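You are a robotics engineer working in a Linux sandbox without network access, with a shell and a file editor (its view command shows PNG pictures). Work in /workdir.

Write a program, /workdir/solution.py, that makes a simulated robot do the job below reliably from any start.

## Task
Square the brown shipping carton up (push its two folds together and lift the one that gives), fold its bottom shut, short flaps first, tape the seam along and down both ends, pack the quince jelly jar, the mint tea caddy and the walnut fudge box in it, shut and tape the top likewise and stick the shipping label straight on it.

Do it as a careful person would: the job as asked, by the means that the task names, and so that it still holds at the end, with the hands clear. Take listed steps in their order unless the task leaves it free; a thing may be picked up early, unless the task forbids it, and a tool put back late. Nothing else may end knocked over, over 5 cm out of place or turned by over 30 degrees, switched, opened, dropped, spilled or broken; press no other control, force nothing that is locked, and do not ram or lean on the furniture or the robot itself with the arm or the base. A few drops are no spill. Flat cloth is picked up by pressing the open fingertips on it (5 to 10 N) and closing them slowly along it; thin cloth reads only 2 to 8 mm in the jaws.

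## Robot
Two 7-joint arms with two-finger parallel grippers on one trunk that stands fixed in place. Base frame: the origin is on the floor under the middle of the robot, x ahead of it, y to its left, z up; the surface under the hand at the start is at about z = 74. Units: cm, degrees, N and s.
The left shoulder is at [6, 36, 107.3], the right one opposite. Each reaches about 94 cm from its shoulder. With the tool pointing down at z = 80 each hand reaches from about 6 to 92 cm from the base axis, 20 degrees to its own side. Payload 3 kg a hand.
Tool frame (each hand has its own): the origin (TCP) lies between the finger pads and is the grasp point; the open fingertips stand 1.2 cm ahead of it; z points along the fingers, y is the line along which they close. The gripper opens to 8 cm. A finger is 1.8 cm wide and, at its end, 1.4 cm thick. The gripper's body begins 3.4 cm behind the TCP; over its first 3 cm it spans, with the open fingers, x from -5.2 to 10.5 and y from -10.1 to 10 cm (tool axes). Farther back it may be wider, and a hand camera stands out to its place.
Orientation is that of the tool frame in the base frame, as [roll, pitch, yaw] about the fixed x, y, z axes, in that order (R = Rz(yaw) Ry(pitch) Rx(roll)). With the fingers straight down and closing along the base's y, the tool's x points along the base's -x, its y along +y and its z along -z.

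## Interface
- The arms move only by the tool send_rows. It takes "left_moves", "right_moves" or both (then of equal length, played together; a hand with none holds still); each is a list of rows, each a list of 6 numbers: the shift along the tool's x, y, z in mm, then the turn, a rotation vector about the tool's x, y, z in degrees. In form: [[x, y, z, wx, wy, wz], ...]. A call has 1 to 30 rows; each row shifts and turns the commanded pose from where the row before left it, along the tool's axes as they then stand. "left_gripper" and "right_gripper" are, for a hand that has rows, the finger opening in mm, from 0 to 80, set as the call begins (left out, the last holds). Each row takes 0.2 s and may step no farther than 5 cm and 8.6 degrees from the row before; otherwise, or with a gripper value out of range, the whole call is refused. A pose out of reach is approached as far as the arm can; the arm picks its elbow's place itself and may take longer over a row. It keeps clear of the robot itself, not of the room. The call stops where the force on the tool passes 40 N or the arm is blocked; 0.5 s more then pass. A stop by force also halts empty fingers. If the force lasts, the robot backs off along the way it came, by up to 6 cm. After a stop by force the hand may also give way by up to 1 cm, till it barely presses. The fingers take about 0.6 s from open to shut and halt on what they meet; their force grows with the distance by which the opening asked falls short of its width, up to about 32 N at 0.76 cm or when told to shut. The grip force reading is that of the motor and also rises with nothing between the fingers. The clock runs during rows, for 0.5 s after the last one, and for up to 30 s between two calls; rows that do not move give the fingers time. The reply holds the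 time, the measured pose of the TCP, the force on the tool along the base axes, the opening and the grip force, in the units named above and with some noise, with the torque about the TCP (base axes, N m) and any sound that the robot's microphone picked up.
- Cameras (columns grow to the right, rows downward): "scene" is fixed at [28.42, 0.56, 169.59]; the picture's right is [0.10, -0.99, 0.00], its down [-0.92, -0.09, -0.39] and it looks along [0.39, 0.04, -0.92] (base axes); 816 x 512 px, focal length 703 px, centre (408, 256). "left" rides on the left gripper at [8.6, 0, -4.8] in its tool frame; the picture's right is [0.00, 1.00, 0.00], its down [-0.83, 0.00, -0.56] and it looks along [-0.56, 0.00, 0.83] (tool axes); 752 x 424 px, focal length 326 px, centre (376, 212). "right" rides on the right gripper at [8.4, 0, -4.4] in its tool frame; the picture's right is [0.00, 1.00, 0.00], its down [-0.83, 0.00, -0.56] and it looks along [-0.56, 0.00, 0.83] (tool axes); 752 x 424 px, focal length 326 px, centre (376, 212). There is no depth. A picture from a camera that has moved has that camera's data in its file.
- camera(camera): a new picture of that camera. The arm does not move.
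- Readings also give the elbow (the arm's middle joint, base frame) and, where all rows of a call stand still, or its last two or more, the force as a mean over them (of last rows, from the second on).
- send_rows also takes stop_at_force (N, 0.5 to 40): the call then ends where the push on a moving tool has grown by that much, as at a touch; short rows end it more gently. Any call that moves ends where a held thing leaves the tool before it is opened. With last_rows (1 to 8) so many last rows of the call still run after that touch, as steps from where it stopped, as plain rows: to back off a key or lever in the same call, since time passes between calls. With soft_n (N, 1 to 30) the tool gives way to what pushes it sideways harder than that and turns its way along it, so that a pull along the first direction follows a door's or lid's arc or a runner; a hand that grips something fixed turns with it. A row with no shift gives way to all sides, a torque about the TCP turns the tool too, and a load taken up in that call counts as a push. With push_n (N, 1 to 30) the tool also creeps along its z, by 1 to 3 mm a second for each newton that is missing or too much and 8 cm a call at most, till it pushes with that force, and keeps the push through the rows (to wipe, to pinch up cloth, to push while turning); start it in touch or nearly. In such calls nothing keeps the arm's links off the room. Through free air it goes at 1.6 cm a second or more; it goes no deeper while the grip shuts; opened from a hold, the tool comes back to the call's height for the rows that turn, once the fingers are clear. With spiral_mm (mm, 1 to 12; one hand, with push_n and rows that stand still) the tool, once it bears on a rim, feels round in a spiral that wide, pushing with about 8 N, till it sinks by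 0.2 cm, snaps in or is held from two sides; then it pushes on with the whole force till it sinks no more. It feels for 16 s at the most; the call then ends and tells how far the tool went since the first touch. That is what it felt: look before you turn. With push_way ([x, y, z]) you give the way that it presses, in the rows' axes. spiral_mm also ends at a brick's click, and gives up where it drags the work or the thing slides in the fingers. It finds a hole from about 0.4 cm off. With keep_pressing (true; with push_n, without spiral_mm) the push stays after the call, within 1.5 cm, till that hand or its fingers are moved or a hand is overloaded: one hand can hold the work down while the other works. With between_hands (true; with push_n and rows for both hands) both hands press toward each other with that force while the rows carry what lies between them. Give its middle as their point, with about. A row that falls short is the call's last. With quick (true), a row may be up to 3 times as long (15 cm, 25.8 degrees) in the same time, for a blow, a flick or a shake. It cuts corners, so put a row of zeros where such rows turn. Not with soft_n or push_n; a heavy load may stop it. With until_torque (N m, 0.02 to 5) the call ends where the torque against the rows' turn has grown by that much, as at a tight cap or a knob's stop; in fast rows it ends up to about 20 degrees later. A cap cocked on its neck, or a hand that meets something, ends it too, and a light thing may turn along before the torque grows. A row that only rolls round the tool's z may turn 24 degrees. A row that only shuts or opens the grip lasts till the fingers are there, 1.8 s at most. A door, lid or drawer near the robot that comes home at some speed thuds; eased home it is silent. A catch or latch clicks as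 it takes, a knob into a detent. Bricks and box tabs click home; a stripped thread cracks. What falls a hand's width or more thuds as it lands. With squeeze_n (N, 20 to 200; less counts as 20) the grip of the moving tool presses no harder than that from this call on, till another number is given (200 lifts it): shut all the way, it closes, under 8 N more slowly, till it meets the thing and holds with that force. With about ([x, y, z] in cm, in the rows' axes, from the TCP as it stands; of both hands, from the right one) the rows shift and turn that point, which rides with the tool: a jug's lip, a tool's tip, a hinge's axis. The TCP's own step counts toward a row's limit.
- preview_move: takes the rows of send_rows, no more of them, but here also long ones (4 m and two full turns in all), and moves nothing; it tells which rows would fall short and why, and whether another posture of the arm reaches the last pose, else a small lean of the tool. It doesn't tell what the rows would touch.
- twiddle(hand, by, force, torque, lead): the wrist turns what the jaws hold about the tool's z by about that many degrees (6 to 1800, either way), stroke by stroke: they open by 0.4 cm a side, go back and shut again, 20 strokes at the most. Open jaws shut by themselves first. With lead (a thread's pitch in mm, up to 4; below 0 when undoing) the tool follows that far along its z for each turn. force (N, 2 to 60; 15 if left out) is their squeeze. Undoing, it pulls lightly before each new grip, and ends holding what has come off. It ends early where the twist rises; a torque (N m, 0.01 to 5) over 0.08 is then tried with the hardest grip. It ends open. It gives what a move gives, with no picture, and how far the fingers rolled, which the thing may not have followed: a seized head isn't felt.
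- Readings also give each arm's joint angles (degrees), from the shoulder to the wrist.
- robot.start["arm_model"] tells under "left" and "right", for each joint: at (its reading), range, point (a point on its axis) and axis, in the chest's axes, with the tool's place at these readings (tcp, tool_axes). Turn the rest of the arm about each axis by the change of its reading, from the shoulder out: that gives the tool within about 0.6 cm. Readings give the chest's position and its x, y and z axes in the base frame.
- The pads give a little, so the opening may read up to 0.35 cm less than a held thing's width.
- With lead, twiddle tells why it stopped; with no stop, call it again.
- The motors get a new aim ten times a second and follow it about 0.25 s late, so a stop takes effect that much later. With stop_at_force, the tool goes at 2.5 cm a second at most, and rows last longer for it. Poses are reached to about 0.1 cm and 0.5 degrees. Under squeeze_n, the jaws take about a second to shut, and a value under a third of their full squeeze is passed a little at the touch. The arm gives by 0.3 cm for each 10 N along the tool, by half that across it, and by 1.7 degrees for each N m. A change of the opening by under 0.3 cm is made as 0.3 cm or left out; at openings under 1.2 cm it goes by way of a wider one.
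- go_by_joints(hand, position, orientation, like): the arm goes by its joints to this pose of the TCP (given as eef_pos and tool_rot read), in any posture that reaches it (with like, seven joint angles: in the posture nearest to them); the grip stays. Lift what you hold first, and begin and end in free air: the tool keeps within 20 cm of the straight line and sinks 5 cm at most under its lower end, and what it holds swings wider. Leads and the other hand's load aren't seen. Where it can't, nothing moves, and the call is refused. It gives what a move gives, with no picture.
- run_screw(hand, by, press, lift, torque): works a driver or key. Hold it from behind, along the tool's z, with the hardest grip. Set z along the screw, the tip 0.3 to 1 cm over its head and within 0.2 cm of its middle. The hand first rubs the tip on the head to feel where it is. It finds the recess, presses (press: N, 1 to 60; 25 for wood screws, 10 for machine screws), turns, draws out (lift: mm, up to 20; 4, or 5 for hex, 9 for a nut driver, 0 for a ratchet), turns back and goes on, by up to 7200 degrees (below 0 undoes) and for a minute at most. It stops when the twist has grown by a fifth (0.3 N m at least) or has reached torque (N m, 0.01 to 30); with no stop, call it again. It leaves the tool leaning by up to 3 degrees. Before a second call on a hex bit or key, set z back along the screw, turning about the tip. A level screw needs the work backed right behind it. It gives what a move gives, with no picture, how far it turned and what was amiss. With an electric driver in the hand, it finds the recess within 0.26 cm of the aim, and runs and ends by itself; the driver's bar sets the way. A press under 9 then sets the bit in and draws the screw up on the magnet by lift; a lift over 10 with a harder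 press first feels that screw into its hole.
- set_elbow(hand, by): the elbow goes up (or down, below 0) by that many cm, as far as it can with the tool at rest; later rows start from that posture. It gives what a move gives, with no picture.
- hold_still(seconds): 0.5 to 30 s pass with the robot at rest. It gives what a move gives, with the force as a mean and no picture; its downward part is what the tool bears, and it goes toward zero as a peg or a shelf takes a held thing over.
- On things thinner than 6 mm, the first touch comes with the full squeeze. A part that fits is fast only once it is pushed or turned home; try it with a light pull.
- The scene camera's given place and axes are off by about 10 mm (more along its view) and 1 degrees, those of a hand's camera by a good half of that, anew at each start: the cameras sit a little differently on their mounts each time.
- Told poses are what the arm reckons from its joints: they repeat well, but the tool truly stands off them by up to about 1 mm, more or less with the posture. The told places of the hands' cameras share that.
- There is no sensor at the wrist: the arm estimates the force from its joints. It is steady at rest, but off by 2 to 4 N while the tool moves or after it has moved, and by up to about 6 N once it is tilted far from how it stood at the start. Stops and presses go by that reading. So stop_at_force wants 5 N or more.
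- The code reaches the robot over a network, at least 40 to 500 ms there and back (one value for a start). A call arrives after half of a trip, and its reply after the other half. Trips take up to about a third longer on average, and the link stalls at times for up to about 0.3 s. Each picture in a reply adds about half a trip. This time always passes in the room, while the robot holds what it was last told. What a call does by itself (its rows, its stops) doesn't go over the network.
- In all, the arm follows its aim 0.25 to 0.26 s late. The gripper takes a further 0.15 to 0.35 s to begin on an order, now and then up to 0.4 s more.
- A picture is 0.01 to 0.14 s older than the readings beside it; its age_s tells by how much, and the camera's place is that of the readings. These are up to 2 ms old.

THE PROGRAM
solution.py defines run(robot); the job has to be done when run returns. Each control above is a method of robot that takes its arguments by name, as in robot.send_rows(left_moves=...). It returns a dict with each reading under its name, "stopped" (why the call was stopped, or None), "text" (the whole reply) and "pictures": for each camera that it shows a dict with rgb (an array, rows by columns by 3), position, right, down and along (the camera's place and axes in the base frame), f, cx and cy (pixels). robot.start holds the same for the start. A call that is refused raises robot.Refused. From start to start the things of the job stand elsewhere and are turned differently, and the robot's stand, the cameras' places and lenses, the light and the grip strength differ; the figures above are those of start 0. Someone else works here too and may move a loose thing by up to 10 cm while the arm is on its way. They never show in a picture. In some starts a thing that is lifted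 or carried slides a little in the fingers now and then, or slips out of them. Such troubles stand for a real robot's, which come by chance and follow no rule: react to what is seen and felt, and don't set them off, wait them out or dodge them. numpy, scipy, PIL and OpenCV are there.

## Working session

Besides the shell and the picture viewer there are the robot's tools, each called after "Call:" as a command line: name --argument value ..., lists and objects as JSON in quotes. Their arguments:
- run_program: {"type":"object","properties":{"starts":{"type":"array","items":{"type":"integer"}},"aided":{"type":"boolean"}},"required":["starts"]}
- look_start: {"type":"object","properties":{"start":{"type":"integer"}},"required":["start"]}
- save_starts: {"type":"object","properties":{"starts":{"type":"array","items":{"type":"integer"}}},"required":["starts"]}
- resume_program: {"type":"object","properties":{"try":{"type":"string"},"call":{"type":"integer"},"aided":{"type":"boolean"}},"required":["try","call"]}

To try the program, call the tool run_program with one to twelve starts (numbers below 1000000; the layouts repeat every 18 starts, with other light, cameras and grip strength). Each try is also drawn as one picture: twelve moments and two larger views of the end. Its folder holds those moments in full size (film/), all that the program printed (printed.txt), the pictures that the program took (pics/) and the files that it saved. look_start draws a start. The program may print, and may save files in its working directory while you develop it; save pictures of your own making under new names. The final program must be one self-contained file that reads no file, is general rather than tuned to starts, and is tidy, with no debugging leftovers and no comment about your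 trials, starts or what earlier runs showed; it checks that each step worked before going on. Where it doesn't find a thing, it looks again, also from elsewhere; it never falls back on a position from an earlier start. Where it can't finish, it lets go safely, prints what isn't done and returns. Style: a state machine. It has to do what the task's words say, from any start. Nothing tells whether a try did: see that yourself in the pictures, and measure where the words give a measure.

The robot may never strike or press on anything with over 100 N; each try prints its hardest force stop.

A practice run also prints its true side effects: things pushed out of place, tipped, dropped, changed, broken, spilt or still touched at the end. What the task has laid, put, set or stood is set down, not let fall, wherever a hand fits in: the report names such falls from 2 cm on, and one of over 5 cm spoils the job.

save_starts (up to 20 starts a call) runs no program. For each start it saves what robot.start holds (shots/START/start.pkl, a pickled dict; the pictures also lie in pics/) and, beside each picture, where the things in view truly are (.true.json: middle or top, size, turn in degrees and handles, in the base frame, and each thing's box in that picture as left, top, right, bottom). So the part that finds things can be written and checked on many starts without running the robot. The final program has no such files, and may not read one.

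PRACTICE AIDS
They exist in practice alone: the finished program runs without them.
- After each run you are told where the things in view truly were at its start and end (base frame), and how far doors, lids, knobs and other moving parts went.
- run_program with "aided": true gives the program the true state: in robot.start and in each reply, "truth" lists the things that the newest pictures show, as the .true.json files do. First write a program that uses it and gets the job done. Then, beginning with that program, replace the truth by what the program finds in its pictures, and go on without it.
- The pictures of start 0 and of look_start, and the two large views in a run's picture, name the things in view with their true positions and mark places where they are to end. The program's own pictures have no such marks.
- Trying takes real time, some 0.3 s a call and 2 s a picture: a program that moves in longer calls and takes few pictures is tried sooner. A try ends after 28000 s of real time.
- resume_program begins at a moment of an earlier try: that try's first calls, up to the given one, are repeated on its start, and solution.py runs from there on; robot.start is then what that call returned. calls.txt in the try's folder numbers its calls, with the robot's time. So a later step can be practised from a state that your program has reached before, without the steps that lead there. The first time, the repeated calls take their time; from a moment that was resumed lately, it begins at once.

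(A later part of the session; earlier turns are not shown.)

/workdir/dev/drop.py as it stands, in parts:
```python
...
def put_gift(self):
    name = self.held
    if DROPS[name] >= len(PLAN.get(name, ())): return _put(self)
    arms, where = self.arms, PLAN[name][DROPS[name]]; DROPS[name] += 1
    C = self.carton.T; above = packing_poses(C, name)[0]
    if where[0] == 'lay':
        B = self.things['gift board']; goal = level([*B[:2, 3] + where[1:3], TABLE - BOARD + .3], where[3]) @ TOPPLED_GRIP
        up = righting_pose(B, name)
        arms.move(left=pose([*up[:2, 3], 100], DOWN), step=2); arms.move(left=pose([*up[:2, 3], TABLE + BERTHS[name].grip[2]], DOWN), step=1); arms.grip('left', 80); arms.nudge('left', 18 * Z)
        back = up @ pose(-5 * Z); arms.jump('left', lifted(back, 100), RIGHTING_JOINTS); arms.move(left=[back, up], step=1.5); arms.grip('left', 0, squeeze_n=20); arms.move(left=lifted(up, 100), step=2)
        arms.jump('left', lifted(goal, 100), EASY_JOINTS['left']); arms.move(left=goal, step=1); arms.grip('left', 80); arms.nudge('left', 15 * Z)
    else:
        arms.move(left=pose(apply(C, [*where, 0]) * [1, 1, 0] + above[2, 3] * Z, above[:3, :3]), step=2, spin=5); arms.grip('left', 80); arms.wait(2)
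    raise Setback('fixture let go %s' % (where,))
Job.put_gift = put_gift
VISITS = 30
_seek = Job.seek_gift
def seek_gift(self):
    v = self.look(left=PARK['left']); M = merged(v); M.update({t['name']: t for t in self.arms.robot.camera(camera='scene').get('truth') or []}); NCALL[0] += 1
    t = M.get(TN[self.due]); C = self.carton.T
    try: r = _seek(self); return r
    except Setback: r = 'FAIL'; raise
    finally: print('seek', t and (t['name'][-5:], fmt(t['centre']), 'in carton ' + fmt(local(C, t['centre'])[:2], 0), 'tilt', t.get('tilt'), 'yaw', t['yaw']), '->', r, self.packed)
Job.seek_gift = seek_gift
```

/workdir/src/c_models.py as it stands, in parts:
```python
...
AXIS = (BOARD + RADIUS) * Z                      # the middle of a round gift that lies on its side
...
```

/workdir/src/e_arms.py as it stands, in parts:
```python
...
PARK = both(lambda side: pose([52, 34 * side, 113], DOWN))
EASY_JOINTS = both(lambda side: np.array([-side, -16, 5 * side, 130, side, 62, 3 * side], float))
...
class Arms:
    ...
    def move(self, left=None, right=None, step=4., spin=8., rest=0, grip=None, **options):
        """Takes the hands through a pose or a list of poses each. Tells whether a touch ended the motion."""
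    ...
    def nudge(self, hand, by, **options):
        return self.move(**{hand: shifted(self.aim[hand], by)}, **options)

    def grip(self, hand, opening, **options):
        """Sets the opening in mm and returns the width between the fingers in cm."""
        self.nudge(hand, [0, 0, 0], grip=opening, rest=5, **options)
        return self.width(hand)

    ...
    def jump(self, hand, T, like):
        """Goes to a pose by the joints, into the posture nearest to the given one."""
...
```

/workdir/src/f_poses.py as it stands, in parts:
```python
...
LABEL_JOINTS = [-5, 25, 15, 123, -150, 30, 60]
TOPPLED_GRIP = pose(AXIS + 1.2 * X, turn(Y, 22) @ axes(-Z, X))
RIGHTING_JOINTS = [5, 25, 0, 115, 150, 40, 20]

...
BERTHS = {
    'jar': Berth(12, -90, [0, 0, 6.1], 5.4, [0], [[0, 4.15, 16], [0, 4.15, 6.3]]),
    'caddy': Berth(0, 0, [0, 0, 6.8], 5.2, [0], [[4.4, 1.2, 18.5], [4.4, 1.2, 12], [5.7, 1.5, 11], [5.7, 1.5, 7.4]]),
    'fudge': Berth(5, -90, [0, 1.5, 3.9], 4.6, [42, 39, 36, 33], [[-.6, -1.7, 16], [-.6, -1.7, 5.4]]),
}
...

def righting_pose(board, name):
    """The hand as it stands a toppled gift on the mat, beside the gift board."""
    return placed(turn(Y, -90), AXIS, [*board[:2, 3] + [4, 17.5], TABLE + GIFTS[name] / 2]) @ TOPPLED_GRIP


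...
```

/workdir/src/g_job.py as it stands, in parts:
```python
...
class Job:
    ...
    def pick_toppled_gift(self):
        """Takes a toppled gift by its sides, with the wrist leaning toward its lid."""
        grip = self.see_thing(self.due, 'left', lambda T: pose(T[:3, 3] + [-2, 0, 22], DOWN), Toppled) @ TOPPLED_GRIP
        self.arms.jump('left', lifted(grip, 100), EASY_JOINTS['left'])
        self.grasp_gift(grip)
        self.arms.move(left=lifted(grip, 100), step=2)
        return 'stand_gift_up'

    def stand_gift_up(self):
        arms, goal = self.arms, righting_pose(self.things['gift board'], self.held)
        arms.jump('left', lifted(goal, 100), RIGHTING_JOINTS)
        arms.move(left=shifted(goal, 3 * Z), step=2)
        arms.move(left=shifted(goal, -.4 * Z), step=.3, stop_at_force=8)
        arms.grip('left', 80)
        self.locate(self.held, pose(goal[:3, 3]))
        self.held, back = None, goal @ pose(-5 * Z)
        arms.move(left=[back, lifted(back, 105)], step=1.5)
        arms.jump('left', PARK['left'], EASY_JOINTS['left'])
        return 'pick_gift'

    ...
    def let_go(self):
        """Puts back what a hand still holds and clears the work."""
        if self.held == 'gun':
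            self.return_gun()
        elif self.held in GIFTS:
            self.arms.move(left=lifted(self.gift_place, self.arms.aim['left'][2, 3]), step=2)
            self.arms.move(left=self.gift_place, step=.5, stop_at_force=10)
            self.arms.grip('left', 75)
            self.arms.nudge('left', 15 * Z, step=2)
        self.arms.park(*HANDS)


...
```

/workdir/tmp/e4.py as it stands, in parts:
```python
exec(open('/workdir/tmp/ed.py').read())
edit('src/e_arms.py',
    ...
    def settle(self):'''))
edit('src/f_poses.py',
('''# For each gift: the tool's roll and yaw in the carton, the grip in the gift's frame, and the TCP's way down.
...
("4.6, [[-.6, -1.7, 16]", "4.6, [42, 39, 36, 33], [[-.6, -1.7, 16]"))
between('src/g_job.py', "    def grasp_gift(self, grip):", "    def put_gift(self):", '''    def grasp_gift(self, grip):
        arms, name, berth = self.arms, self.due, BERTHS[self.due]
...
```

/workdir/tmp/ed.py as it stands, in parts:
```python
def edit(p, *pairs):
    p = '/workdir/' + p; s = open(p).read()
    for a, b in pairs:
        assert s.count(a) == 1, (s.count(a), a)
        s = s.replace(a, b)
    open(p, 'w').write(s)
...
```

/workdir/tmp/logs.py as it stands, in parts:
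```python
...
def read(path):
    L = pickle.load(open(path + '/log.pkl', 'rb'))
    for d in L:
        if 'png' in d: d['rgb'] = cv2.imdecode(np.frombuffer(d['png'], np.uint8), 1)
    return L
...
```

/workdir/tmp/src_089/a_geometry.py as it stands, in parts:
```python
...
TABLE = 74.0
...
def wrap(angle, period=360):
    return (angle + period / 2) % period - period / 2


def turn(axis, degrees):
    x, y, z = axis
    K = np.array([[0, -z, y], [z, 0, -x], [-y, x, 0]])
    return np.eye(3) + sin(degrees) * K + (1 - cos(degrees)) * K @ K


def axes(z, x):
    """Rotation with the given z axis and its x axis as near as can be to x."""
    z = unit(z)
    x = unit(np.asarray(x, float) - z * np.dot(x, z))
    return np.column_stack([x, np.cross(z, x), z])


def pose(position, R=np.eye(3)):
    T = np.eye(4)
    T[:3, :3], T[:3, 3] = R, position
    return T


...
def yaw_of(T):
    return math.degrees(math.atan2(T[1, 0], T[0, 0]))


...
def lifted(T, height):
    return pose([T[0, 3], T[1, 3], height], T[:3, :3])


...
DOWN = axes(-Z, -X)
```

```bash
cd /workdir; sed -n '24,42p;83,111p;150,192p' runs/093_start1007/trace.txt | cut -c1-170 | sed 's/ e[-0-9]* / /'
```

```text
 #216 576s put_gift:1822  L 75.2,54.4,100.0 F-1,-2,-2 w4.67/20 q-1,35,-18,80,12,66,-21 
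 #217 581s put_gift:1822  L 75.7,54.5,81.7 F1,-2,22 w4.67/21 q-4,50,-14,83,15,48,-23 
 #218 584s put_gift:1822  L 75.6,54.6,81.6 F1,-2,1 w7.94/0 q-4,50,-14,84,15,48,-23 
 #219 586s put_gift:1822  L 75.2,54.5,98.1 F2,-2,-0 w7.94/0 q-3,36,-16,82,11,64,-20 
 #220 590s put_gift:1823 JUMP L 70.5,54.5,100.0 F2,0,-0 w7.94/0 q-5,16,-12,118,142,27,32 
 #221 594s put_gift:1823  L 75.2,54.5,78.8 F-0,-0,0 w7.94/0 q-6,48,-12,103,155,42,22 
 #222 597s put_gift:1823  L 75.1,54.5,78.7 F-0,-0,-0 w0.00/14 q-6,47,-12,103,155,42,22 
 #223 599s put_gift:1823  L 75.2,54.5,100.0 F0,-1,-3 w0.00/15 q-5,23,-10,108,140,24,36 
 #224 605s put_gift:1824 JUMP L 70.9,52.3,100.0 F1,-0,1 w0.00/14 q-75,66,83,90,-45,75,-72 
 #225 610s put_gift:1824  L 70.9,52.2,78.4 F1,-2,0 w0.91/1 q-70,79,67,91,-56,59,-74 STOP stopped in row 24 (left hand): the force on the tool passed its limit at 40 N
== recover 1 after call 225
 #226 612s recover:1608  L 70.9,52.3,78.5 F1,-2,0 w0.00/0 q-70,79,67,91,-56,59,-74 R 52.0,-34.0,112.9 F1,-2,-0 w8.02/0 q1,-17,2,129,1,69,2 e-36 
 #227 614s recover:1615  L 70.9,52.3,78.5 F0,-2,0 w3.00/0 q-70,79,67,91,-56,59,-74 
 #228 619s recover:1618  L 70.8,52.8,110.1 F0,-2,-1 w3.00/0 q-73,60,88,82,-39,85,-72 
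 #229 621s recover:1615  R 52.0,-34.0,112.9 F0,-2,0 w8.02/0 q1,-17,2,129,1,69,2 
 #230 622s recover:1618  R 52.0,-34.0,114.4 F-0,-1,-1 w8.02/0 q1,-18,2,127,1,71,2 
 #231 625s recover:1619  L 52.0,34.1,113.0 F1,-0,1 w7.98/0 q-112,34,125,127,-28,76,25 R 52.0,-34.0,113.0 F-1,-1,0 w8.02/0 q1,-17,2,128,1,69,2 e-36 
 #232 630s recover:1619 JUMP L 52.0,34.0,113.0 F-1,-2,0 w7.98/0 q0,-17,2,128,1,69,2 
 #233 631s look:1014  L 52.0,34.0,113.0 F-0,-2,0 w7.98/0 q0,-17,2,129,1,69,2 
== seek_gift 1 after call 276
 #277 720s look:1014  L 60.0,24.6,109.0 F-0,-2,0 w7.98/0 q5,-1,6,118,4,61,-51 R 59.9,-6.3,108.9 F0,-1,-1 w8.02/0 q16,9,14,105,-0,62,-31 e-31 
   > carton ST 68.6,9.1 y-19.9 s93 -0,-69,1,-71/90,90,90,90 sh0.84 t1  TRUE ST 68.6,9.0 y-19.8 s93 0,-70,0,-73/90,90,90,90
 #280 724s seek_gift:1514  R 52.1,-34.0,113.1 F0,-1,0 w8.02/0 q1,-17,1,128,1,69,2 
 #281 727s look:1014  L 65.3,6.0,103.3 F0,-2,0 w7.98/0 q18,22,10,94,-4,64,10 
 #283 728s look:1014  L 68.0,13.6,103.3 F-1,-5,1 w7.98/0 q13,21,8,95,-3,63,2 
   > jar Thi None sh0.17 col0.52  TRUE 76.6,53.0 y-175.0 t90
   > jar Top None sh0.43 col0.46  TRUE 76.6,53.0 y-175.0 t90
 #285 732s look:1014  L 64.1,42.0,107.3 F2,-3,1 w7.98/0 q-3,12,-1,101,-8,77,-36 
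 #287 733s look:1014  L 58.8,41.2,105.9 F-0,-1,1 w7.98/0 q-4,0,-2,119,-2,65,-23 
 #289 736s look:1014  L 69.7,40.4,103.0 F-1,-2,1 w7.98/0 q-1,22,2,94,-18,72,-60 
   > jar Thi None sh0.81 col-1.00  TRUE 76.6,53.0 y-175.0 t90
   > jar Top 76.4,53.0,73.4 y-174.6 sh0.86 col0.41  TRUE 76.6,53.0 y-175.0 t90
== pick_toppled_gift 0 after call 290
 #291 740s look:1014  L 74.4,53.1,94.8 F0,-3,-0 w7.98/0 q-9,35,-6,87,4,59,-16 
   > jar Top 76.6,53.2,72.8 y-175.0 sh0.89 col0.39  TRUE 76.6,53.0 y-175.0 t90
 #293 742s pick_toppled_gift:1530 JUMP L 75.4,53.1,100.0 F-1,-1,-0 w7.98/0 q-13,24,-1,104,7,30,-14 
 #294 745s grasp_gift:1476  L 75.4,53.0,81.2 F1,-2,0 w6.95/0 q-15,43,2,103,10,12,-18 
 #295 747s grasp_gift:1477  L 75.4,53.0,76.6 F-0,-2,1 w6.95/0 q-16,49,2,101,10,8,-18 
 #296 750s grasp_gift:1480  L 75.4,53.0,76.6 F0,-3,1 w5.28/21 q-16,49,2,101,10,9,-18 
 #297 753s pick_toppled_gift:1532  L 75.4,53.0,99.9 F-0,-1,-2 w5.28/21 q-13,24,-1,104,7,31,-14 
== stand_gift_up 0 after call 297
 #298 758s stand_gift_up:1537 JUMP L 75.1,54.6,100.0 F2,-2,-1 w5.28/20 q-6,23,-10,108,140,24,35 
 #299 761s stand_gift_up:1538  L 75.1,54.4,81.8 F0,-0,-2 w5.28/21 q-5,43,-13,105,154,40,23 
 #300 764s stand_gift_up:1539  L 75.2,54.4,78.8 F0,0,1 w5.28/21 q-5,47,-12,103,156,42,22 STOP stopped in row 12 (left hand): the force on the tool changed by as much 
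 #301 766s stand_gift_up:1540  L 75.2,54.4,78.8 F0,-0,1 w7.98/0 q-5,47,-12,103,156,42,22 
 #302 771s stand_gift_up:1543  L 70.6,54.4,105.0 F-0,-0,-2 w7.98/0 q-5,12,-11,116,135,22,39 
 #303 775s stand_gift_up:1544 JUMP L 52.0,34.0,113.0 F0,-2,0 w7.98/0 q0,-17,2,128,1,69,2 
== pick_gift 2 after call 303
== pick_toppled_gift 1 after call 343
 #344 871s look:1014  L 67.4,53.0,94.8 F-1,-2,0 w7.98/0 q-7,23,-9,106,5,51,-18 
   > jar Top 69.3,53.0,72.8 y-61.1 sh0.75 col0.75  TRUE 69.5,52.9 y119.0 t90
 #346 874s pick_toppled_gift:1530 JUMP L 69.9,51.9,100.0 F-1,-1,1 w7.98/0 q42,52,-70,90,27,73,90 
 #347 877s grasp_gift:1476  L 69.8,52.0,81.1 F0,-2,2 w6.99/0 q36,64,-57,93,36,57,92 
 #348 880s grasp_gift:1477  L 69.8,52.0,76.7 F-1,-3,2 w6.99/0 q34,68,-53,91,37,54,93 
 #349 882s grasp_gift:1480  L 69.8,52.0,76.7 F-1,-2,1 w5.28/21 q34,68,-53,91,37,54,93 
 #350 885s pick_toppled_gift:1532  L 69.8,51.9,100.0 F-1,-1,-3 w5.28/21 q42,51,-69,90,26,73,91 
== stand_gift_up 1 after call 350
 #351 888s stand_gift_up:1537 JUMP L 75.2,54.5,100.0 F2,0,-3 w5.28/21 q-4,23,-12,108,139,25,37 
 #352 891s stand_gift_up:1538  L 75.1,54.4,81.8 F1,0,-1 w5.28/21 q-5,43,-13,105,154,40,24 
 #353 894s stand_gift_up:1539  L 75.2,54.5,78.6 F-1,-1,3 w5.28/21 q-5,48,-13,103,156,42,22 
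 #354 897s stand_gift_up:1540  L 75.2,54.5,78.6 F-1,-1,1 w7.98/0 q-5,48,-12,103,156,42,22 
 #355 902s stand_gift_up:1543  L 70.4,54.5,105.1 F2,-0,-3 w7.98/0 q-5,12,-11,117,136,22,39 
 #356 906s stand_gift_up:1544 JUMP L 52.0,34.0,113.0 F1,-1,-0 w7.98/0 q0,-17,2,128,0,69,2 
== pick_gift 3 after call 356
 #357 910s look:1014  L 75.1,54.5,90.0 F-1,-2,1 w7.98/0 q-13,38,-0,90,-14,48,-105 
   > jar Thi 75.2,54.5,72.8 y0.0 sh0.92 col0.99  TRUE 75.2,54.4 y102.0 t0
 #359 912s grasp_gift:1476  L 75.2,54.5,84.6 F-1,-1,1 w6.99/0 q-12,43,-1,90,-16,43,-103 
 #360 914s grasp_gift:1477  L 75.2,54.6,80.1 F-0,-2,2 w6.99/0 q-12,48,-1,89,-16,39,-102 
 #361 916s grasp_gift:1480  L 75.2,54.6,80.1 F0,-2,2 w5.32/21 q-13,48,-1,89,-16,39,-102 
 #362 919s pick_gift:1471  L 75.2,54.5,99.6 F-1,0,-3 w5.32/21 q-14,31,1,87,-14,58,-107 
 #363 923s put_gift:1826  L 72.5,20.4,99.5 F1,-1,-2 w5.32/21 q8,28,10,92,-19,61,-84 
 #364 926s put_gift:1826  L 72.5,20.4,99.5 F1,-1,-1 w8.02/0 q7,28,10,92,-19,61,-84 
 #365 928s put_gift:1826  L 72.5,20.4,99.5 F1,-1,-0 w8.02/0 q7,28,10,92,-19,61,-84 R 52.0,-34.0,113.0 F-0,-1,-2 w8.02/0 q1,-17,1,128,0,69,2 e-36 
== recover 4 after call 365
 #366 930s recover:1608  L 72.5,20.4,99.5 F1,-1,-0 w8.02/0 q7,28,10,92,-19,61,-84 R 52.0,-34.0,113.0 F0,-1,-2 w8.02/0 q1,-17,1,128,0,69,2 e-36 
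 #367 932s recover:1615  L 72.5,20.4,99.5 F1,-1,-0 w8.02/0 q7,28,10,92,-19,61,-84 
 #368 934s recover:1618  L 72.3,20.1,109.9 F-1,-2,1 w8.02/0 q8,23,11,83,-17,74,-88 
 #369 936s recover:1615  R 52.0,-34.0,113.0 F-0,-1,-2 w8.02/0 q1,-17,1,128,0,69,2 
 #370 937s recover:1618  R 52.0,-34.0,114.5 F-1,-1,-2 w8.02/0 q1,-18,1,127,0,71,2 
 #371 941s recover:1619  L 51.9,34.0,112.8 F1,-2,1 w8.02/0 q-0,-18,3,129,1,68,2 R 52.0,-34.0,113.1 F-0,-1,0 w8.02/0 q1,-17,1,128,0,69,2 e-36 
 #372 942s look:1014  L 52.0,34.0,113.1 F-0,-1,1 w8.02/0 q-0,-17,3,128,1,69,2 
== seek_gift 3 after call 374
 #375 945s look:1014  L 59.9,24.4,109.0 F-1,-0,1 w8.02/0 q8,-2,3,118,4,61,-51 R 59.7,-6.2,108.8 F-0,-2,-1 w8.02/0 q16,9,14,105,-1,62,-31 e-31 
   > carton None t1
 #378 948s look:1014  L 55.2,20.4,109.0 F1,-1,-1 w8.02/0 q10,-8,7,126,3,59,-25 R 55.3,-2.2,109.0 F-0,-1,0 w8.02/0 q20,6,15,109,-1,61,-5 e-30 
   > carton None t2
 #381 953s look:1014  L 66.0,24.7,108.7 F-1,-1,0 w8.02/0 q7,10,4,104,1,66,-70 R 66.0,-6.3,108.6 F0,-0,-1 w8.02/0 q14,21,15,89,-4,70,-52 e-29 
   > carton None t2
   > carton None t4
   > carton None t2
   > carton None t2
```

View /workdir/runs/093_start1007/film.png

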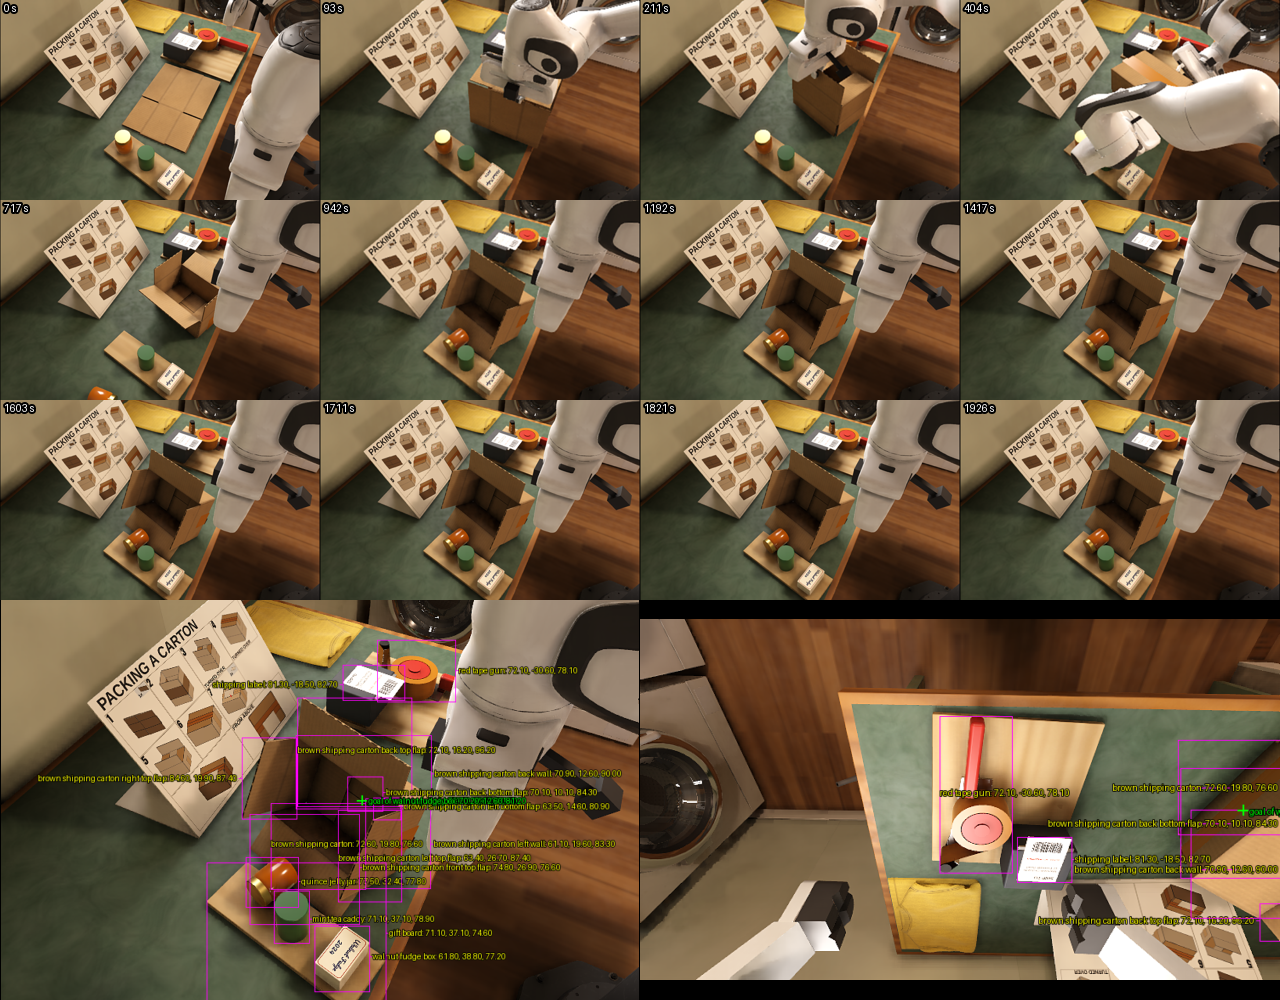

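```bash
cd /workdir; cat > tmp/e5.py <<'EOF'
exec(open('/workdir/tmp/ed.py').read())
edit('src/g_job.py', ("        self.arms.jump('left', lifted(grip, 100), EASY_JOINTS['left'])\n", "        self.arms.jump('left', lifted(grip, 100), rolled_joints(grip))\n"))
edit('src/f_poses.py', ("def righting_pose(", '''def rolled_joints(T):
    """The left arm's easy posture with the wrist rolled to the yaw of this pose."""
    return [*EASY_JOINTS['left'][:6], wrap(yaw_of(T) - 150) - 45]


def righting_pose('''))
edit('dev/drop.py', ("arms.jump('left', lifted(goal, 100), EASY_JOINTS['left'])", "arms.jump('left', lifted(goal, 100), rolled_joints(goal))"),
 ("VISITS = 30\n", "VISITS = 30; FAILS = [0]\n"), ("    except Setback: r = 'FAIL'; raise\n", "    except Setback:\n        r = 'FAIL'; FAILS[0] += 1\n        if FAILS[0] < 2: raise\n"))
EOF
python3 tmp/e5.py; cat > dev/plan.py <<'EOF'

PLAN = {'jar': [('lay', 2, 15, 185), ('lay', 2, 15, 0), ('lay', 0, 14, 45), ('lay', 8, 14, -30), ('lay', -6, 15, -45), ('lay', 6, 14, 15), (0, 20)], 'caddy': [(3, 12), (-3, 14), (0, 20)], 'fudge': [(0, 12), (3, 13), (0, 9)]}
EOF
python3 build.py shadow dev/drop.py dev/plan.py --until raise_flaps --resume 086_start1007 194
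```

```text
shadow 1861 lines
```

Call:
resume_program --try "086_start1007" --call 194 --aided true

```text
start 1007: the program ran to its end; ended at 1042 s after 307 calls; force stops 1, the hardest at 41 N; side effects: pc quince is still touched; picture: runs/094_start1007/film.png
truly, at the start (base frame, cm): brown shipping carton middle [74.2, 16.5, 74.2], turned -90.0 degrees; quince jelly jar middle [80.4, 35.1, 78.7], turned 79.0 degrees; brown shipping carton inside top [69.7, 16.5, 81.8], turned -90.0 degrees; mint tea caddy middle [71.1, 37.0, 78.9], turned 79.0 degrees; walnut fudge box middle [61.8, 38.8, 77.2], turned 79.0 degrees; shipping label middle [81.3, -18.5, 82.7], turned -92.0 degrees; brown shipping carton right bottom flap middle [65.7, -2.0, 74.4], turned to -0.0 degrees (shut 90.0, open 0.0); red tape gun middle [72.3, -30.5, 78.1], turned -2.0 degrees; mailing board middle [74.0, -25.4, 74.6], turned -92.0 degrees; label feeder middle [83.9, -18.6, 78.9], turned -92.0 degrees; brown shipping carton back bottom flap middle [65.3, 1.5, 75.1], turned to 0.0 degrees (shut 90.0, open 0.0); brown shipping carton right wall middle [74.2, -2.0, 74.4], turned to 2.0 degrees (shut 90.0, open 0.0); brown shipping carton back wall middle [74.2, 1.5, 75.1], turned to 178.0 degrees (shut 90.0, open 0.0); brown shipping carton back top flap middle [83.1, 1.5, 75.1], turned to 0.0 degrees (shut 90.0, open 0.0); brown shipping carton front bottom flap middle [65.3, 16.5, 74.2], turned to 0.0 degrees (shut 90.0, open 0.0); gift board middle [71.1, 37.0, 74.6], turned 79.0 degrees
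truly, at the end (base frame, cm): brown shipping carton middle [70.9, 16.4, 79.2], turned -20.0 degrees; quince jelly jar middle [72.0, 42.9, 108.3], turned 157.0 degrees; mint tea caddy middle [71.1, 37.0, 78.9], turned 79.0 degrees; walnut fudge box middle [61.8, 38.8, 77.2], turned 79.0 degrees; shipping label middle [81.3, -18.5, 82.7], turned -92.0 degrees; brown shipping carton front top flap middle [72.1, 19.8, 85.6], turned to -70.3 degrees (shut 90.0, open 0.0); gift board middle [71.1, 37.0, 74.6], turned 79.0 degrees; brown shipping carton left top flap middle [58.1, 12.8, 87.7], turned to 0.1 degrees (shut 90.0, open 0.0); red tape gun middle [72.1, -30.6, 78.1], turned -3.0 degrees; brown shipping carton right top flap middle [79.1, 5.3, 87.7], turned to 0.3 degrees (shut 90.0, open 0.0); brown shipping carton left wall middle [58.1, 12.8, 79.2], turned to 87.4 degrees (shut 90.0, open 0.0); brown shipping carton back top flap middle [65.1, -1.7, 85.4], turned to -72.9 degrees (shut 90.0, open 0.0)
truly, parts that move: brown shipping carton right bottom flap turns from 90 (shut) to 0 (open) degrees: -0 at the start, -0 to 90.8 on the way, 90.8 at the end; brown shipping carton back bottom flap turns from 90 (shut) to 0 (open) degrees: 0 at the start, 0 to 90.2 on the way, 90.2 at the end; brown shipping carton right wall turns from 90 (shut) to 0 (open) degrees: 2 at the start, 2 to 87.4 on the way, 87.4 at the end; brown shipping carton back wall turns from 90 (shut) to 0 (open) degrees: 178 at the start, 92.6 to 178 on the way, 92.6 at the end; brown shipping carton back top flap turns from 90 (shut) to 0 (open) degrees: 0 at the start, -72.9 to 0 on the way, -72.9 at the end; brown shipping carton front bottom flap turns from 90 (shut) to 0 (open) degrees: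 0 at the start, 0 to 90.2 on the way, 90.2 at the end; brown shipping carton left top flap turns from 90 (shut) to 0 (open) degrees: 0.1 at the start, 0.1 to 0.1 on the way, 0.1 at the end; brown shipping carton front top flap turns from 90 (shut) to 0 (open) degrees: -70.3 at the start, -70.3 to -70.3 on the way, -70.3 at the end
seek ('y jar', '76.3,54.5,77.5', 'in carton -8,45', 'tilt', 0, 'yaw', -9.0) -> pick_gift []
! put_gift #296 a pose was out of reach
! put_gift #305 a pose was out of reach
! put_gift #314 a pose was out of reach
! put_gift #323 a pose was out of reach
! put_gift #332 a pose was out of reach
! put_gift #341 a pose was out of reach
! put_gift #350 a pose was out of reach
! put_gift #359 a pose was out of reach
! put_gift #368 a pose was out of reach
! put_gift #377 a pose was out of reach
! put_gift #386 a pose was out of reach
! put_gift #395 a pose was out of reach
! put_gift #404 a pose was out of reach
! put_gift #413 a pose was out of reach
! put_gift #422 a pose was out of reach
! put_gift #431 a pose was out of reach
! put_gift #440 a pose was out of reach
! put_gift #449 a pose was out of reach
! put_gift #458 a pose was out of reach
! put_gift #467 a pose was out of reach
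! put_gift #476 a pose was out of reach
! put_gift #485 a pose was out of reach
! put_gift #494 a pose was out of reach
Not done: packing the gifts, shutting the top, taping the top, sticking the label on. Last trouble: a pose was out of reach.
```

```bash
cd /workdir; grep -v "^   >" runs/094_start1007/trace.txt | sed -n '4,22p;74,112p' | cut -c1-150 | sed 's/ e[-0-9]* / /'
```

```text
 #198 528s grasp_gift:1481  L 80.6,35.1,85.9 F-2,-3,1 w6.99/0 q4,49,-2,77,-13,53,-90 
 #199 530s grasp_gift:1482  L 80.6,35.2,81.4 F-1,-2,1 w6.99/0 q4,53,-2,76,-13,50,-89 
 #200 533s grasp_gift:1485  L 80.6,35.2,81.4 F-1,-1,1 w5.32/21 q4,53,-2,76,-13,50,-89 
 #201 535s pick_gift:1476  L 80.6,35.2,99.7 F-2,-2,-2 w5.32/20 q4,39,-1,73,-12,67,-93 
 #202 539s put_gift:1827  L 75.2,54.5,100.0 F-0,-4,-2 w5.32/21 q-4,34,-14,81,9,66,-20 
 #203 543s put_gift:1827  L 75.4,54.5,80.5 F-1,-3,5 w5.32/20 q-5,50,-13,84,14,47,-22 
 #204 546s put_gift:1827  L 75.3,54.5,80.5 F-2,-2,1 w8.02/0 q-5,50,-13,84,14,47,-22 
 #205 548s put_gift:1827  L 75.2,54.5,98.1 F-1,-2,-1 w8.02/0 q-4,36,-15,82,10,64,-20 
 #206 552s put_gift:1828 JUMP L 70.5,54.5,100.0 F2,-0,-1 w8.02/0 q-6,16,-11,118,142,27,32 
 #207 556s put_gift:1828  L 75.1,54.5,78.7 F0,-0,1 w8.02/0 q-6,47,-12,103,155,42,22 
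 #208 558s put_gift:1828  L 75.1,54.4,78.7 F0,-1,1 w5.21/21 q-6,47,-12,103,155,42,22 
 #209 561s put_gift:1828  L 75.2,54.5,100.0 F0,0,-4 w5.21/21 q-6,23,-10,108,140,24,36 
 #210 566s put_gift:1829 JUMP L 71.9,51.9,100.0 F-1,-2,-3 w5.21/21 q-5,18,-9,113,12,28,-18 
 #211 572s put_gift:1829  L 72.3,52.0,80.6 F-2,-2,2 w5.21/21 q-12,40,1,111,20,6,-26 STOP stopped in row 24 (left hand): the force on the tool pass
== recover 0 after call 211
 #212 573s recover:1613  L 72.3,52.0,80.6 F-1,-2,1 w5.21/21 q-12,40,1,111,20,6,-26 R 60.0,-6.1,109.0 F-0,-0,-1 w8.02/0 q16,10,14,104,-1,63,-31 e-3
 #213 578s recover:1623  L 72.3,51.9,109.9 F-1,-1,-4 w5.21/21 q-6,12,-9,107,8,39,-14 
 #214 580s recover:1620  R 60.0,-6.1,109.0 F1,-1,-1 w8.02/0 q16,10,14,104,-1,63,-31 
 #215 581s recover:1623  R 59.9,-6.1,110.5 F-0,-2,-2 w8.02/0 q16,9,14,103,-0,65,-31 
 #272 700s recover:1620  R 52.0,-34.0,113.0 F-0,-1,0 w8.02/0 q1,-17,1,128,0,69,2 
 #273 701s recover:1623  R 52.0,-34.0,114.5 F-0,-1,-2 w8.02/0 q1,-18,1,127,0,71,2 
 #274 701s recover:1624  R 52.0,-34.0,112.9 F-1,-0,1 w8.02/0 q1,-17,2,129,0,69,2 
 #275 702s put_gift:1827  L 74.7,54.6,106.8 F-2,-2,-2 w5.24/21 q19,41,-37,72,164,-32,98  left hand out of reach, approached as far as the arm can:
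== recover 4 after call 275
 #276 704s recover:1613  L 74.7,54.6,106.8 F-2,-2,-2 w5.24/20 q19,41,-37,72,164,-32,98 R 52.0,-34.0,113.0 F-1,-0,1 w8.02/0 q1,-17,2,129,0,69,2 e-3
 #277 705s recover:1623  L 74.6,54.6,107.8 F-2,-1,-3 w5.24/21 q20,40,-37,72,164,-33,98  left hand out of reach, approached as far as the arm can: 
 #278 707s recover:1620  R 52.0,-34.0,113.0 F-1,-0,0 w8.02/0 q1,-17,2,129,0,69,2 
 #279 708s recover:1623  R 52.0,-34.1,114.5 F-2,-0,-1 w8.02/0 q1,-18,1,127,0,71,2 
 #280 709s recover:1624  R 52.0,-34.0,113.0 F0,-0,0 w8.02/0 q1,-17,1,128,0,69,2 
 #281 710s put_gift:1827  L 74.5,54.6,107.7 F-1,-2,-3 w5.24/21 q19,40,-37,72,164,-33,99  left hand out of reach, approached as far as the arm can:
== recover 5 after call 281
 #282 712s recover:1613  L 74.5,54.6,107.6 F-2,-1,-3 w5.24/21 q19,40,-37,72,164,-33,99 R 52.0,-34.0,113.0 F1,-0,-0 w8.02/0 q1,-17,1,128,0,69,2 e-3
 #283 713s recover:1623  L 74.4,54.7,108.7 F-2,-1,-3 w5.24/21 q20,39,-38,72,164,-33,99  left hand out of reach, approached as far as the arm can: 
 #284 715s recover:1620  R 52.0,-34.0,113.0 F1,-1,-0 w8.02/0 q1,-17,1,128,0,69,2 
 #285 716s recover:1623  R 52.0,-34.0,114.5 F-1,-1,-1 w8.02/0 q1,-18,1,127,0,71,2 
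 #286 716s recover:1624  R 51.9,-34.0,113.0 F-0,-2,1 w8.02/0 q1,-18,1,129,1,68,2 
 #287 717s put_gift:1831  L 74.2,53.9,108.2 F-1,-2,-1 w5.24/21 q20,39,-37,74,163,-33,98  left hand out of reach, approached as far as the arm can:
== recover 6 after call 287
 #288 719s recover:1613  L 74.2,53.8,108.2 F-1,-1,-1 w5.24/21 q20,39,-37,73,164,-33,98 R 52.0,-34.0,113.0 F-0,-2,1 w8.02/0 q1,-18,1,129,1,68,2 e-3
 #289 720s recover:1623  L 74.2,53.8,109.1 F0,-3,-2 w5.24/21 q20,38,-37,73,163,-33,98  left hand out of reach, approached as far as the arm can: r
 #290 722s recover:1620  R 52.0,-34.0,113.0 F-0,-2,1 w8.02/0 q1,-18,1,129,1,68,2 
 #291 723s recover:1623  R 52.0,-34.0,114.5 F-1,-1,-1 w8.02/0 q1,-18,1,127,1,70,2 
 #292 724s recover:1624  R 52.1,-34.0,113.1 F-0,-1,0 w8.02/0 q1,-17,1,128,1,69,2 
== put_gift 7 after call 292
 #293 727s look:1019  R 59.8,-6.2,108.9 F-1,-1,0 w8.02/0 q16,9,14,105,-0,62,-32 
 #295 730s put_gift:1493  R 51.9,-34.1,113.0 F0,0,-1 w8.02/0 q1,-17,1,129,1,69,2 
 #296 731s put_gift:1494  L 74.0,52.9,108.8 F-1,-3,-2 w5.24/21 q21,37,-36,75,163,-33,98  left hand out of reach, approached as far as the arm can:
!! SETBACK put_gift a pose was out of reach
== recover 7 after call 296
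 #297 733s recover:1613  L 74.0,52.9,108.8 F-0,-2,-2 w5.24/21 q21,37,-37,75,163,-33,98 R 51.9,-34.0,113.0 F-1,-0,-1 w8.02/0 q1,-17,1,128,1,69,2 e-
 #298 734s recover:1623  L 73.8,53.0,109.8 F-1,-1,-2 w5.24/20 q21,36,-36,76,162,-33,98 
 #299 736s recover:1620  R 51.9,-34.0,113.0 F-1,-1,-1 w8.02/0 q1,-17,1,128,1,69,2 
 #300 737s recover:1623  R 52.0,-34.0,114.5 F-1,-1,-2 w8.02/0 q1,-18,1,127,1,71,2 
 #301 738s recover:1624  R 52.0,-34.0,113.0 F-0,-1,-0 w8.02/0 q1,-17,2,129,0,69,2 
== put_gift 8 after call 301
 #302 740s look:1019  R 59.9,-6.3,109.0 F-1,-2,1 w8.02/0 q16,9,13,105,0,62,-32 
 #304 743s put_gift:1493  R 51.9,-34.0,113.0 F0,-0,-2 w8.02/0 q1,-18,1,129,0,69,2 
 #305 744s put_gift:1494  L 73.8,53.0,109.8 F-1,-1,-2 w5.24/21 q21,36,-36,76,162,-33,98  left hand out of reach, approached as far as the arm can:
```

```bash
cd /workdir; cat > tmp/e6.py <<'EOF'
exec(open('/workdir/tmp/ed.py').read())
edit('src/f_poses.py', ("pose(AXIS + 1.2 * X, turn(Y, 22) @ axes(-Z, X))", "pose(AXIS + 1.8 * X, turn(Y, 12) @ axes(-Z, X))"),
     ("[5, 25, 0, 115, 150, 40, 20]", "[-5, 25, -10, 108, 140, 35, 35]"))
edit('src/g_job.py', ("            self.arms.move(left=lifted(self.gift_place, self.arms.aim['left'][2, 3]), step=2)\n", "            self.arms.jump('left', lifted(self.gift_place, 100), rolled_joints(self.gift_place))\n"))
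edit('dev/drop.py', ("arms.move(left=goal, step=1); arms.grip('left', 80); arms.nudge('left', 15 * Z)", "arms.move(left=goal, step=1, stop_at_force=15); arms.grip('left', 80); arms.nudge('left', 15 * Z)"),
     ("arms.move(left=pose([*up[:2, 3], TABLE + BERTHS[name].grip[2]], DOWN), step=1); arms.grip", "arms.move(left=pose([*up[:2, 3], TABLE + BERTHS[name].grip[2]], DOWN), step=1, stop_at_force=8); arms.grip"),
     ("arms.move(left=pose([*up[:2, 3], 100], DOWN), step=2); arms.move(left=pose([*up[:2, 3], TABLE + BERTHS[name].grip[2]], DOWN)", "R = arms.aim['left'][:3, :3]; arms.move(left=pose([*up[:2, 3], 100], R), step=2); arms.move(left=pose([*up[:2, 3], TABLE + BERTHS[name].grip[2]], R)"))
EOF
python3 tmp/e6.py; python3 build.py shadow dev/drop.py dev/plan.py --until raise_flaps --resume 086_start1007 194
```

```text
shadow 1861 lines
```

Call:
resume_program --try "086_start1007" --call 194 --aided true

```text
start 1007: the program ran to its end; ended at 1264 s after 387 calls; force stops 0; side effects: pc quince is still touched; picture: runs/095_start1007/film.png
truly, at the start (base frame, cm): brown shipping carton middle [74.2, 16.5, 74.2], turned -90.0 degrees; quince jelly jar middle [80.4, 35.1, 78.7], turned 79.0 degrees; brown shipping carton inside top [69.7, 16.5, 81.8], turned -90.0 degrees; mint tea caddy middle [71.1, 37.0, 78.9], turned 79.0 degrees; walnut fudge box middle [61.8, 38.8, 77.2], turned 79.0 degrees; shipping label middle [81.3, -18.5, 82.7], turned -92.0 degrees; brown shipping carton right bottom flap middle [65.7, -2.0, 74.4], turned to -0.0 degrees (shut 90.0, open 0.0); red tape gun middle [72.3, -30.5, 78.1], turned -2.0 degrees; mailing board middle [74.0, -25.4, 74.6], turned -92.0 degrees; label feeder middle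 [83.9, -18.6, 78.9], turned -92.0 degrees; brown shipping carton back bottom flap middle [65.3, 1.5, 75.1], turned to 0.0 degrees (shut 90.0, open 0.0); brown shipping carton right wall middle [74.2, -2.0, 74.4], turned to 2.0 degrees (shut 90.0, open 0.0); brown shipping carton back wall middle [74.2, 1.5, 75.1], turned to 178.0 degrees (shut 90.0, open 0.0); brown shipping carton back top flap middle [83.1, 1.5, 75.1], turned to 0.0 degrees (shut 90.0, open 0.0); brown shipping carton front bottom flap middle [65.3, 16.5, 74.2], turned to 0.0 degrees (shut 90.0, open 0.0); gift board middle [71.1, 37.0, 74.6], turned 79.0 degrees
truly, at the end (base frame, cm): brown shipping carton middle [70.9, 16.4, 79.2], turned -20.0 degrees; quince jelly jar middle [70.9, 33.6, 108.6], turned 119.0 degrees; mint tea caddy middle [71.1, 37.0, 78.9], turned 79.0 degrees; walnut fudge box middle [61.8, 38.8, 77.2], turned 79.0 degrees; shipping label middle [81.3, -18.5, 82.7], turned -92.0 degrees; brown shipping carton front top flap middle [72.1, 19.8, 85.6], turned to -70.3 degrees (shut 90.0, open 0.0); brown shipping carton left top flap middle [58.1, 12.8, 87.7], turned to 0.1 degrees (shut 90.0, open 0.0); gift board middle [71.1, 37.0, 74.6], turned 79.0 degrees; brown shipping carton right top flap middle [79.1, 5.3, 87.7], turned to 0.3 degrees (shut 90.0, open 0.0); brown shipping carton left wall middle [58.1, 12.8, 79.2], turned to 87.4 degrees (shut 90.0, open 0.0); red tape gun middle [72.1, -30.6, 78.1], turned -3.0 degrees; brown shipping carton front bottom flap middle [69.6, 12.8, 74.2], turned to 90.2 degrees (shut 90.0, open 0.0); brown shipping carton right wall middle [79.1, 5.3, 79.2], turned to 87.4 degrees (shut 90.0, open 0.0); brown shipping carton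 left bottom flap middle [61.7, 11.7, 74.6], turned to 89.9 degrees (shut 90.0, open 0.0); brown shipping carton back top flap middle [65.1, -1.7, 85.4], turned to -72.9 degrees (shut 90.0, open 0.0)
truly, parts that move: brown shipping carton right bottom flap turns from 90 (shut) to 0 (open) degrees: -0 at the start, -0 to 90.8 on the way, 90.8 at the end; brown shipping carton back bottom flap turns from 90 (shut) to 0 (open) degrees: 0 at the start, 0 to 90.2 on the way, 90.2 at the end; brown shipping carton right wall turns from 90 (shut) to 0 (open) degrees: 2 at the start, 2 to 87.4 on the way, 87.4 at the end; brown shipping carton back wall turns from 90 (shut) to 0 (open) degrees: 178 at the start, 92.6 to 178 on the way, 92.6 at the end; brown shipping carton back top flap turns from 90 (shut) to 0 (open) degrees: 0 at the start, -72.9 to 0 on the way, -72.9 at the end; brown shipping carton front bottom flap turns from 90 (shut) to 0 (open) degrees: 0 at the start, 0 to 90.2 on the way, 90.2 at the end; brown shipping carton left top flap turns from 90 (shut) to 0 (open) degrees: 0.1 at the start, 0.1 to 0.1 on the way, 0.1 at the end; brown shipping carton front top flap turns from 90 (shut) to 0 (open) degrees: -70.3 at the start, -70.3 to -70.3 on the way, -70.3 at the end
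seek ('y jar', '73.1,52.0,76.6', 'in carton -10,42', 'tilt', 90, 'yaw', -86.0) -> pick_toppled_gift []
seek ('y jar', '65.0,51.9,76.6', 'in carton -18,39', 'tilt', 90, 'yaw', 45.0) -> pick_toppled_gift []
! put_gift #376 a pose was out of reach
! put_gift #385 a pose was out of reach
! put_gift #394 a pose was out of reach
! put_gift #403 a pose was out of reach
! put_gift #412 a pose was out of reach
! put_gift #421 a pose was out of reach
! put_gift #430 a pose was out of reach
! put_gift #439 a pose was out of reach
! put_gift #448 a pose was out of reach
! put_gift #457 a pose was out of reach
! put_gift #466 a pose was out of reach
! put_gift #475 a pose was out of reach
! put_gift #484 a pose was out of reach
! put_gift #493 a pose was out of reach
! put_gift #502 a pose was out of reach
! put_gift #511 a pose was out of reach
! put_gift #520 a pose was out of reach
! put_gift #529 a pose was out of reach
! put_gift #538 a pose was out of reach
! put_gift #547 a pose was out of reach
! put_gift #556 a pose was out of reach
! put_gift #565 a pose was out of reach
! put_gift #574 a pose was out of reach
Not done: packing the gifts, shutting the top, taping the top, sticking the label on. Last trouble: a pose was out of reach.
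```

```bash
cd /workdir; grep -n "REFUSED\|SETBACK" runs/095_start1007/trace.txt | cut -c1-150 | head -6; grep "JUMP\|REFUSED" runs/095_start1007/trace.txt | cut -c1-125 | head -24; tail -4 runs/095_start1007/trace.txt | cut -c1-160
```

```text
72:   REFUSED go_by_joints a motion was refused (it found no way there; nothing moved)
87:   REFUSED go_by_joints a motion was refused (it found no way there; nothing moved)
102:   REFUSED go_by_joints a motion was refused (it found no way there; nothing moved)
173:   REFUSED go_by_joints a motion was refused (it found no way there; nothing moved)
192:!! SETBACK put_gift a pose was out of reach
204:!! SETBACK put_gift a pose was out of reach
 #206 555s put_gift:1828 JUMP L 70.2,54.5,100.0 F3,-0,0 w8.02/0 q-15,16,-4,123,150,40,21 e41 
 #210 570s put_gift:1829 JUMP L 71.3,51.8,100.0 F-1,-2,-2 w5.28/21 q-14,20,0,106,3,42,-10 e40 
 #239 622s pick_toppled_gift:1535 JUMP L 71.3,51.9,100.0 F1,-2,-1 w7.98/0 q-14,20,0,106,3,43,-12 e40 
 #244 638s stand_gift_up:1542 JUMP L 75.1,54.5,100.0 F2,-1,-1 w5.28/20 q-7,23,-10,112,150,37,24 e40 
 #249 656s stand_gift_up:1549 JUMP L 52.0,34.0,113.0 F0,-2,0 w7.98/0 q-2,-17,4,128,1,69,2 e35 
 #260 687s put_gift:1828 JUMP L 70.2,54.5,100.0 F1,-2,-1 w8.02/0 q-17,16,-2,123,150,40,20 e41 
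   REFUSED go_by_joints a motion was refused (it found no way there; nothing moved)
 #274 720s put_gift:1828 JUMP L 70.2,54.5,100.0 F3,-1,-0 w7.98/0 q-16,16,-3,123,150,40,20 e41 
   REFUSED go_by_joints a motion was refused (it found no way there; nothing moved)
 #288 754s put_gift:1828 JUMP L 70.2,54.5,100.0 F2,-1,-1 w7.98/0 q-16,16,-3,122,150,40,21 e41 
   REFUSED go_by_joints a motion was refused (it found no way there; nothing moved)
 #302 788s put_gift:1828 JUMP L 70.2,54.5,99.9 F2,-1,-1 w7.98/0 q-16,16,-3,123,150,40,20 e41 
 #306 802s put_gift:1829 JUMP L 66.4,50.7,100.0 F-1,-2,-1 w5.28/21 q23,25,-38,101,5,65,119 e33 
 #316 832s recover:1624 JUMP L 52.0,34.0,113.0 F-1,-3,1 w7.98/0 q0,-18,2,129,1,68,2 e36 
 #336 862s pick_toppled_gift:1535 JUMP L 66.2,50.6,100.0 F-1,-3,-0 w7.98/0 q19,23,-34,102,3,65,119 e34 
 #341 877s stand_gift_up:1542 JUMP L 75.1,54.5,100.0 F2,-0,-1 w5.28/21 q-6,23,-12,113,151,38,25 e40 
 #346 894s stand_gift_up:1549 JUMP L 52.0,34.0,113.0 F-0,-2,0 w7.98/0 q-2,-18,4,129,2,69,1 e35 
 #357 925s put_gift:1828 JUMP L 70.2,54.5,100.0 F-1,-1,-1 w8.02/0 q-17,16,-2,122,150,40,20 e41 
   REFUSED go_by_joints a motion was refused (it found no way there; nothing moved)
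   REFUSED go_by_joints a motion was refused (it found no way there; nothing moved)
 #577 1262s recover:1620  R 52.0,-34.0,112.9 F-1,-2,-0 w8.02/0 q3,-17,-1,129,0,69,2 e-36 
 #578 1263s recover:1623  R 52.1,-34.0,114.5 F-1,-0,-1 w8.02/0 q3,-18,-1,127,0,71,2 e-36 
 #579 1264s recover:1624  R 51.9,-34.0,113.0 F-0,0,0 w8.02/0 q3,-18,-1,129,-0,69,3 e-36 
   REFUSED go_by_joints a motion was refused (it found no way there; nothing moved)
```

```bash
cd /workdir; cat > tmp/e7.py <<'EOF'
exec(open('/workdir/tmp/ed.py').read())
edit('src/g_job.py', ("        arms.jump('left', lifted(goal, 100), RIGHTING_JOINTS)\n", "        arms.jump('left', pose([*goal[:2, 3], 100], DOWN), EASY_JOINTS['left'])\n        arms.jump('left', lifted(goal, 100), RIGHTING_JOINTS)\n"),
  ("            self.arms.jump('left', lifted(self.gift_place, 100), rolled_joints(self.gift_place))\n", "            for T in (PARK['left'], lifted(self.gift_place, 100)):\n                self.arms.jump('left', T, rolled_joints(T))\n"))
edit('dev/drop.py', ("        arms.jump('left', lifted(goal, 100), rolled_joints(goal))", "        arms.jump('left', pose([*goal[:2, 3], 100], DOWN), EASY_JOINTS['left']); arms.jump('left', lifted(goal, 100), rolled_joints(goal))"),
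  ("VISITS = 30; FAILS = [0]\n", "VISITS = 12; FAILS = [0]\n"))
EOF
python3 tmp/e7.py; cat > dev/plan.py <<'EOF'

PLAN = {'jar': [('lay', 2, 15, 0), ('lay', 0, 14, 45), ('lay', 8, 14, -30), ('lay', -9, 16, 180), (0, 20)], 'caddy': [(3, 12), (-3, 14), (0, 20)], 'fudge': [(0, 12), (3, 13), (0, 9)]}
EOF
python3 build.py shadow dev/drop.py dev/plan.py --until raise_flaps --resume 086_start1007 194
```

```text
shadow 1863 lines
```

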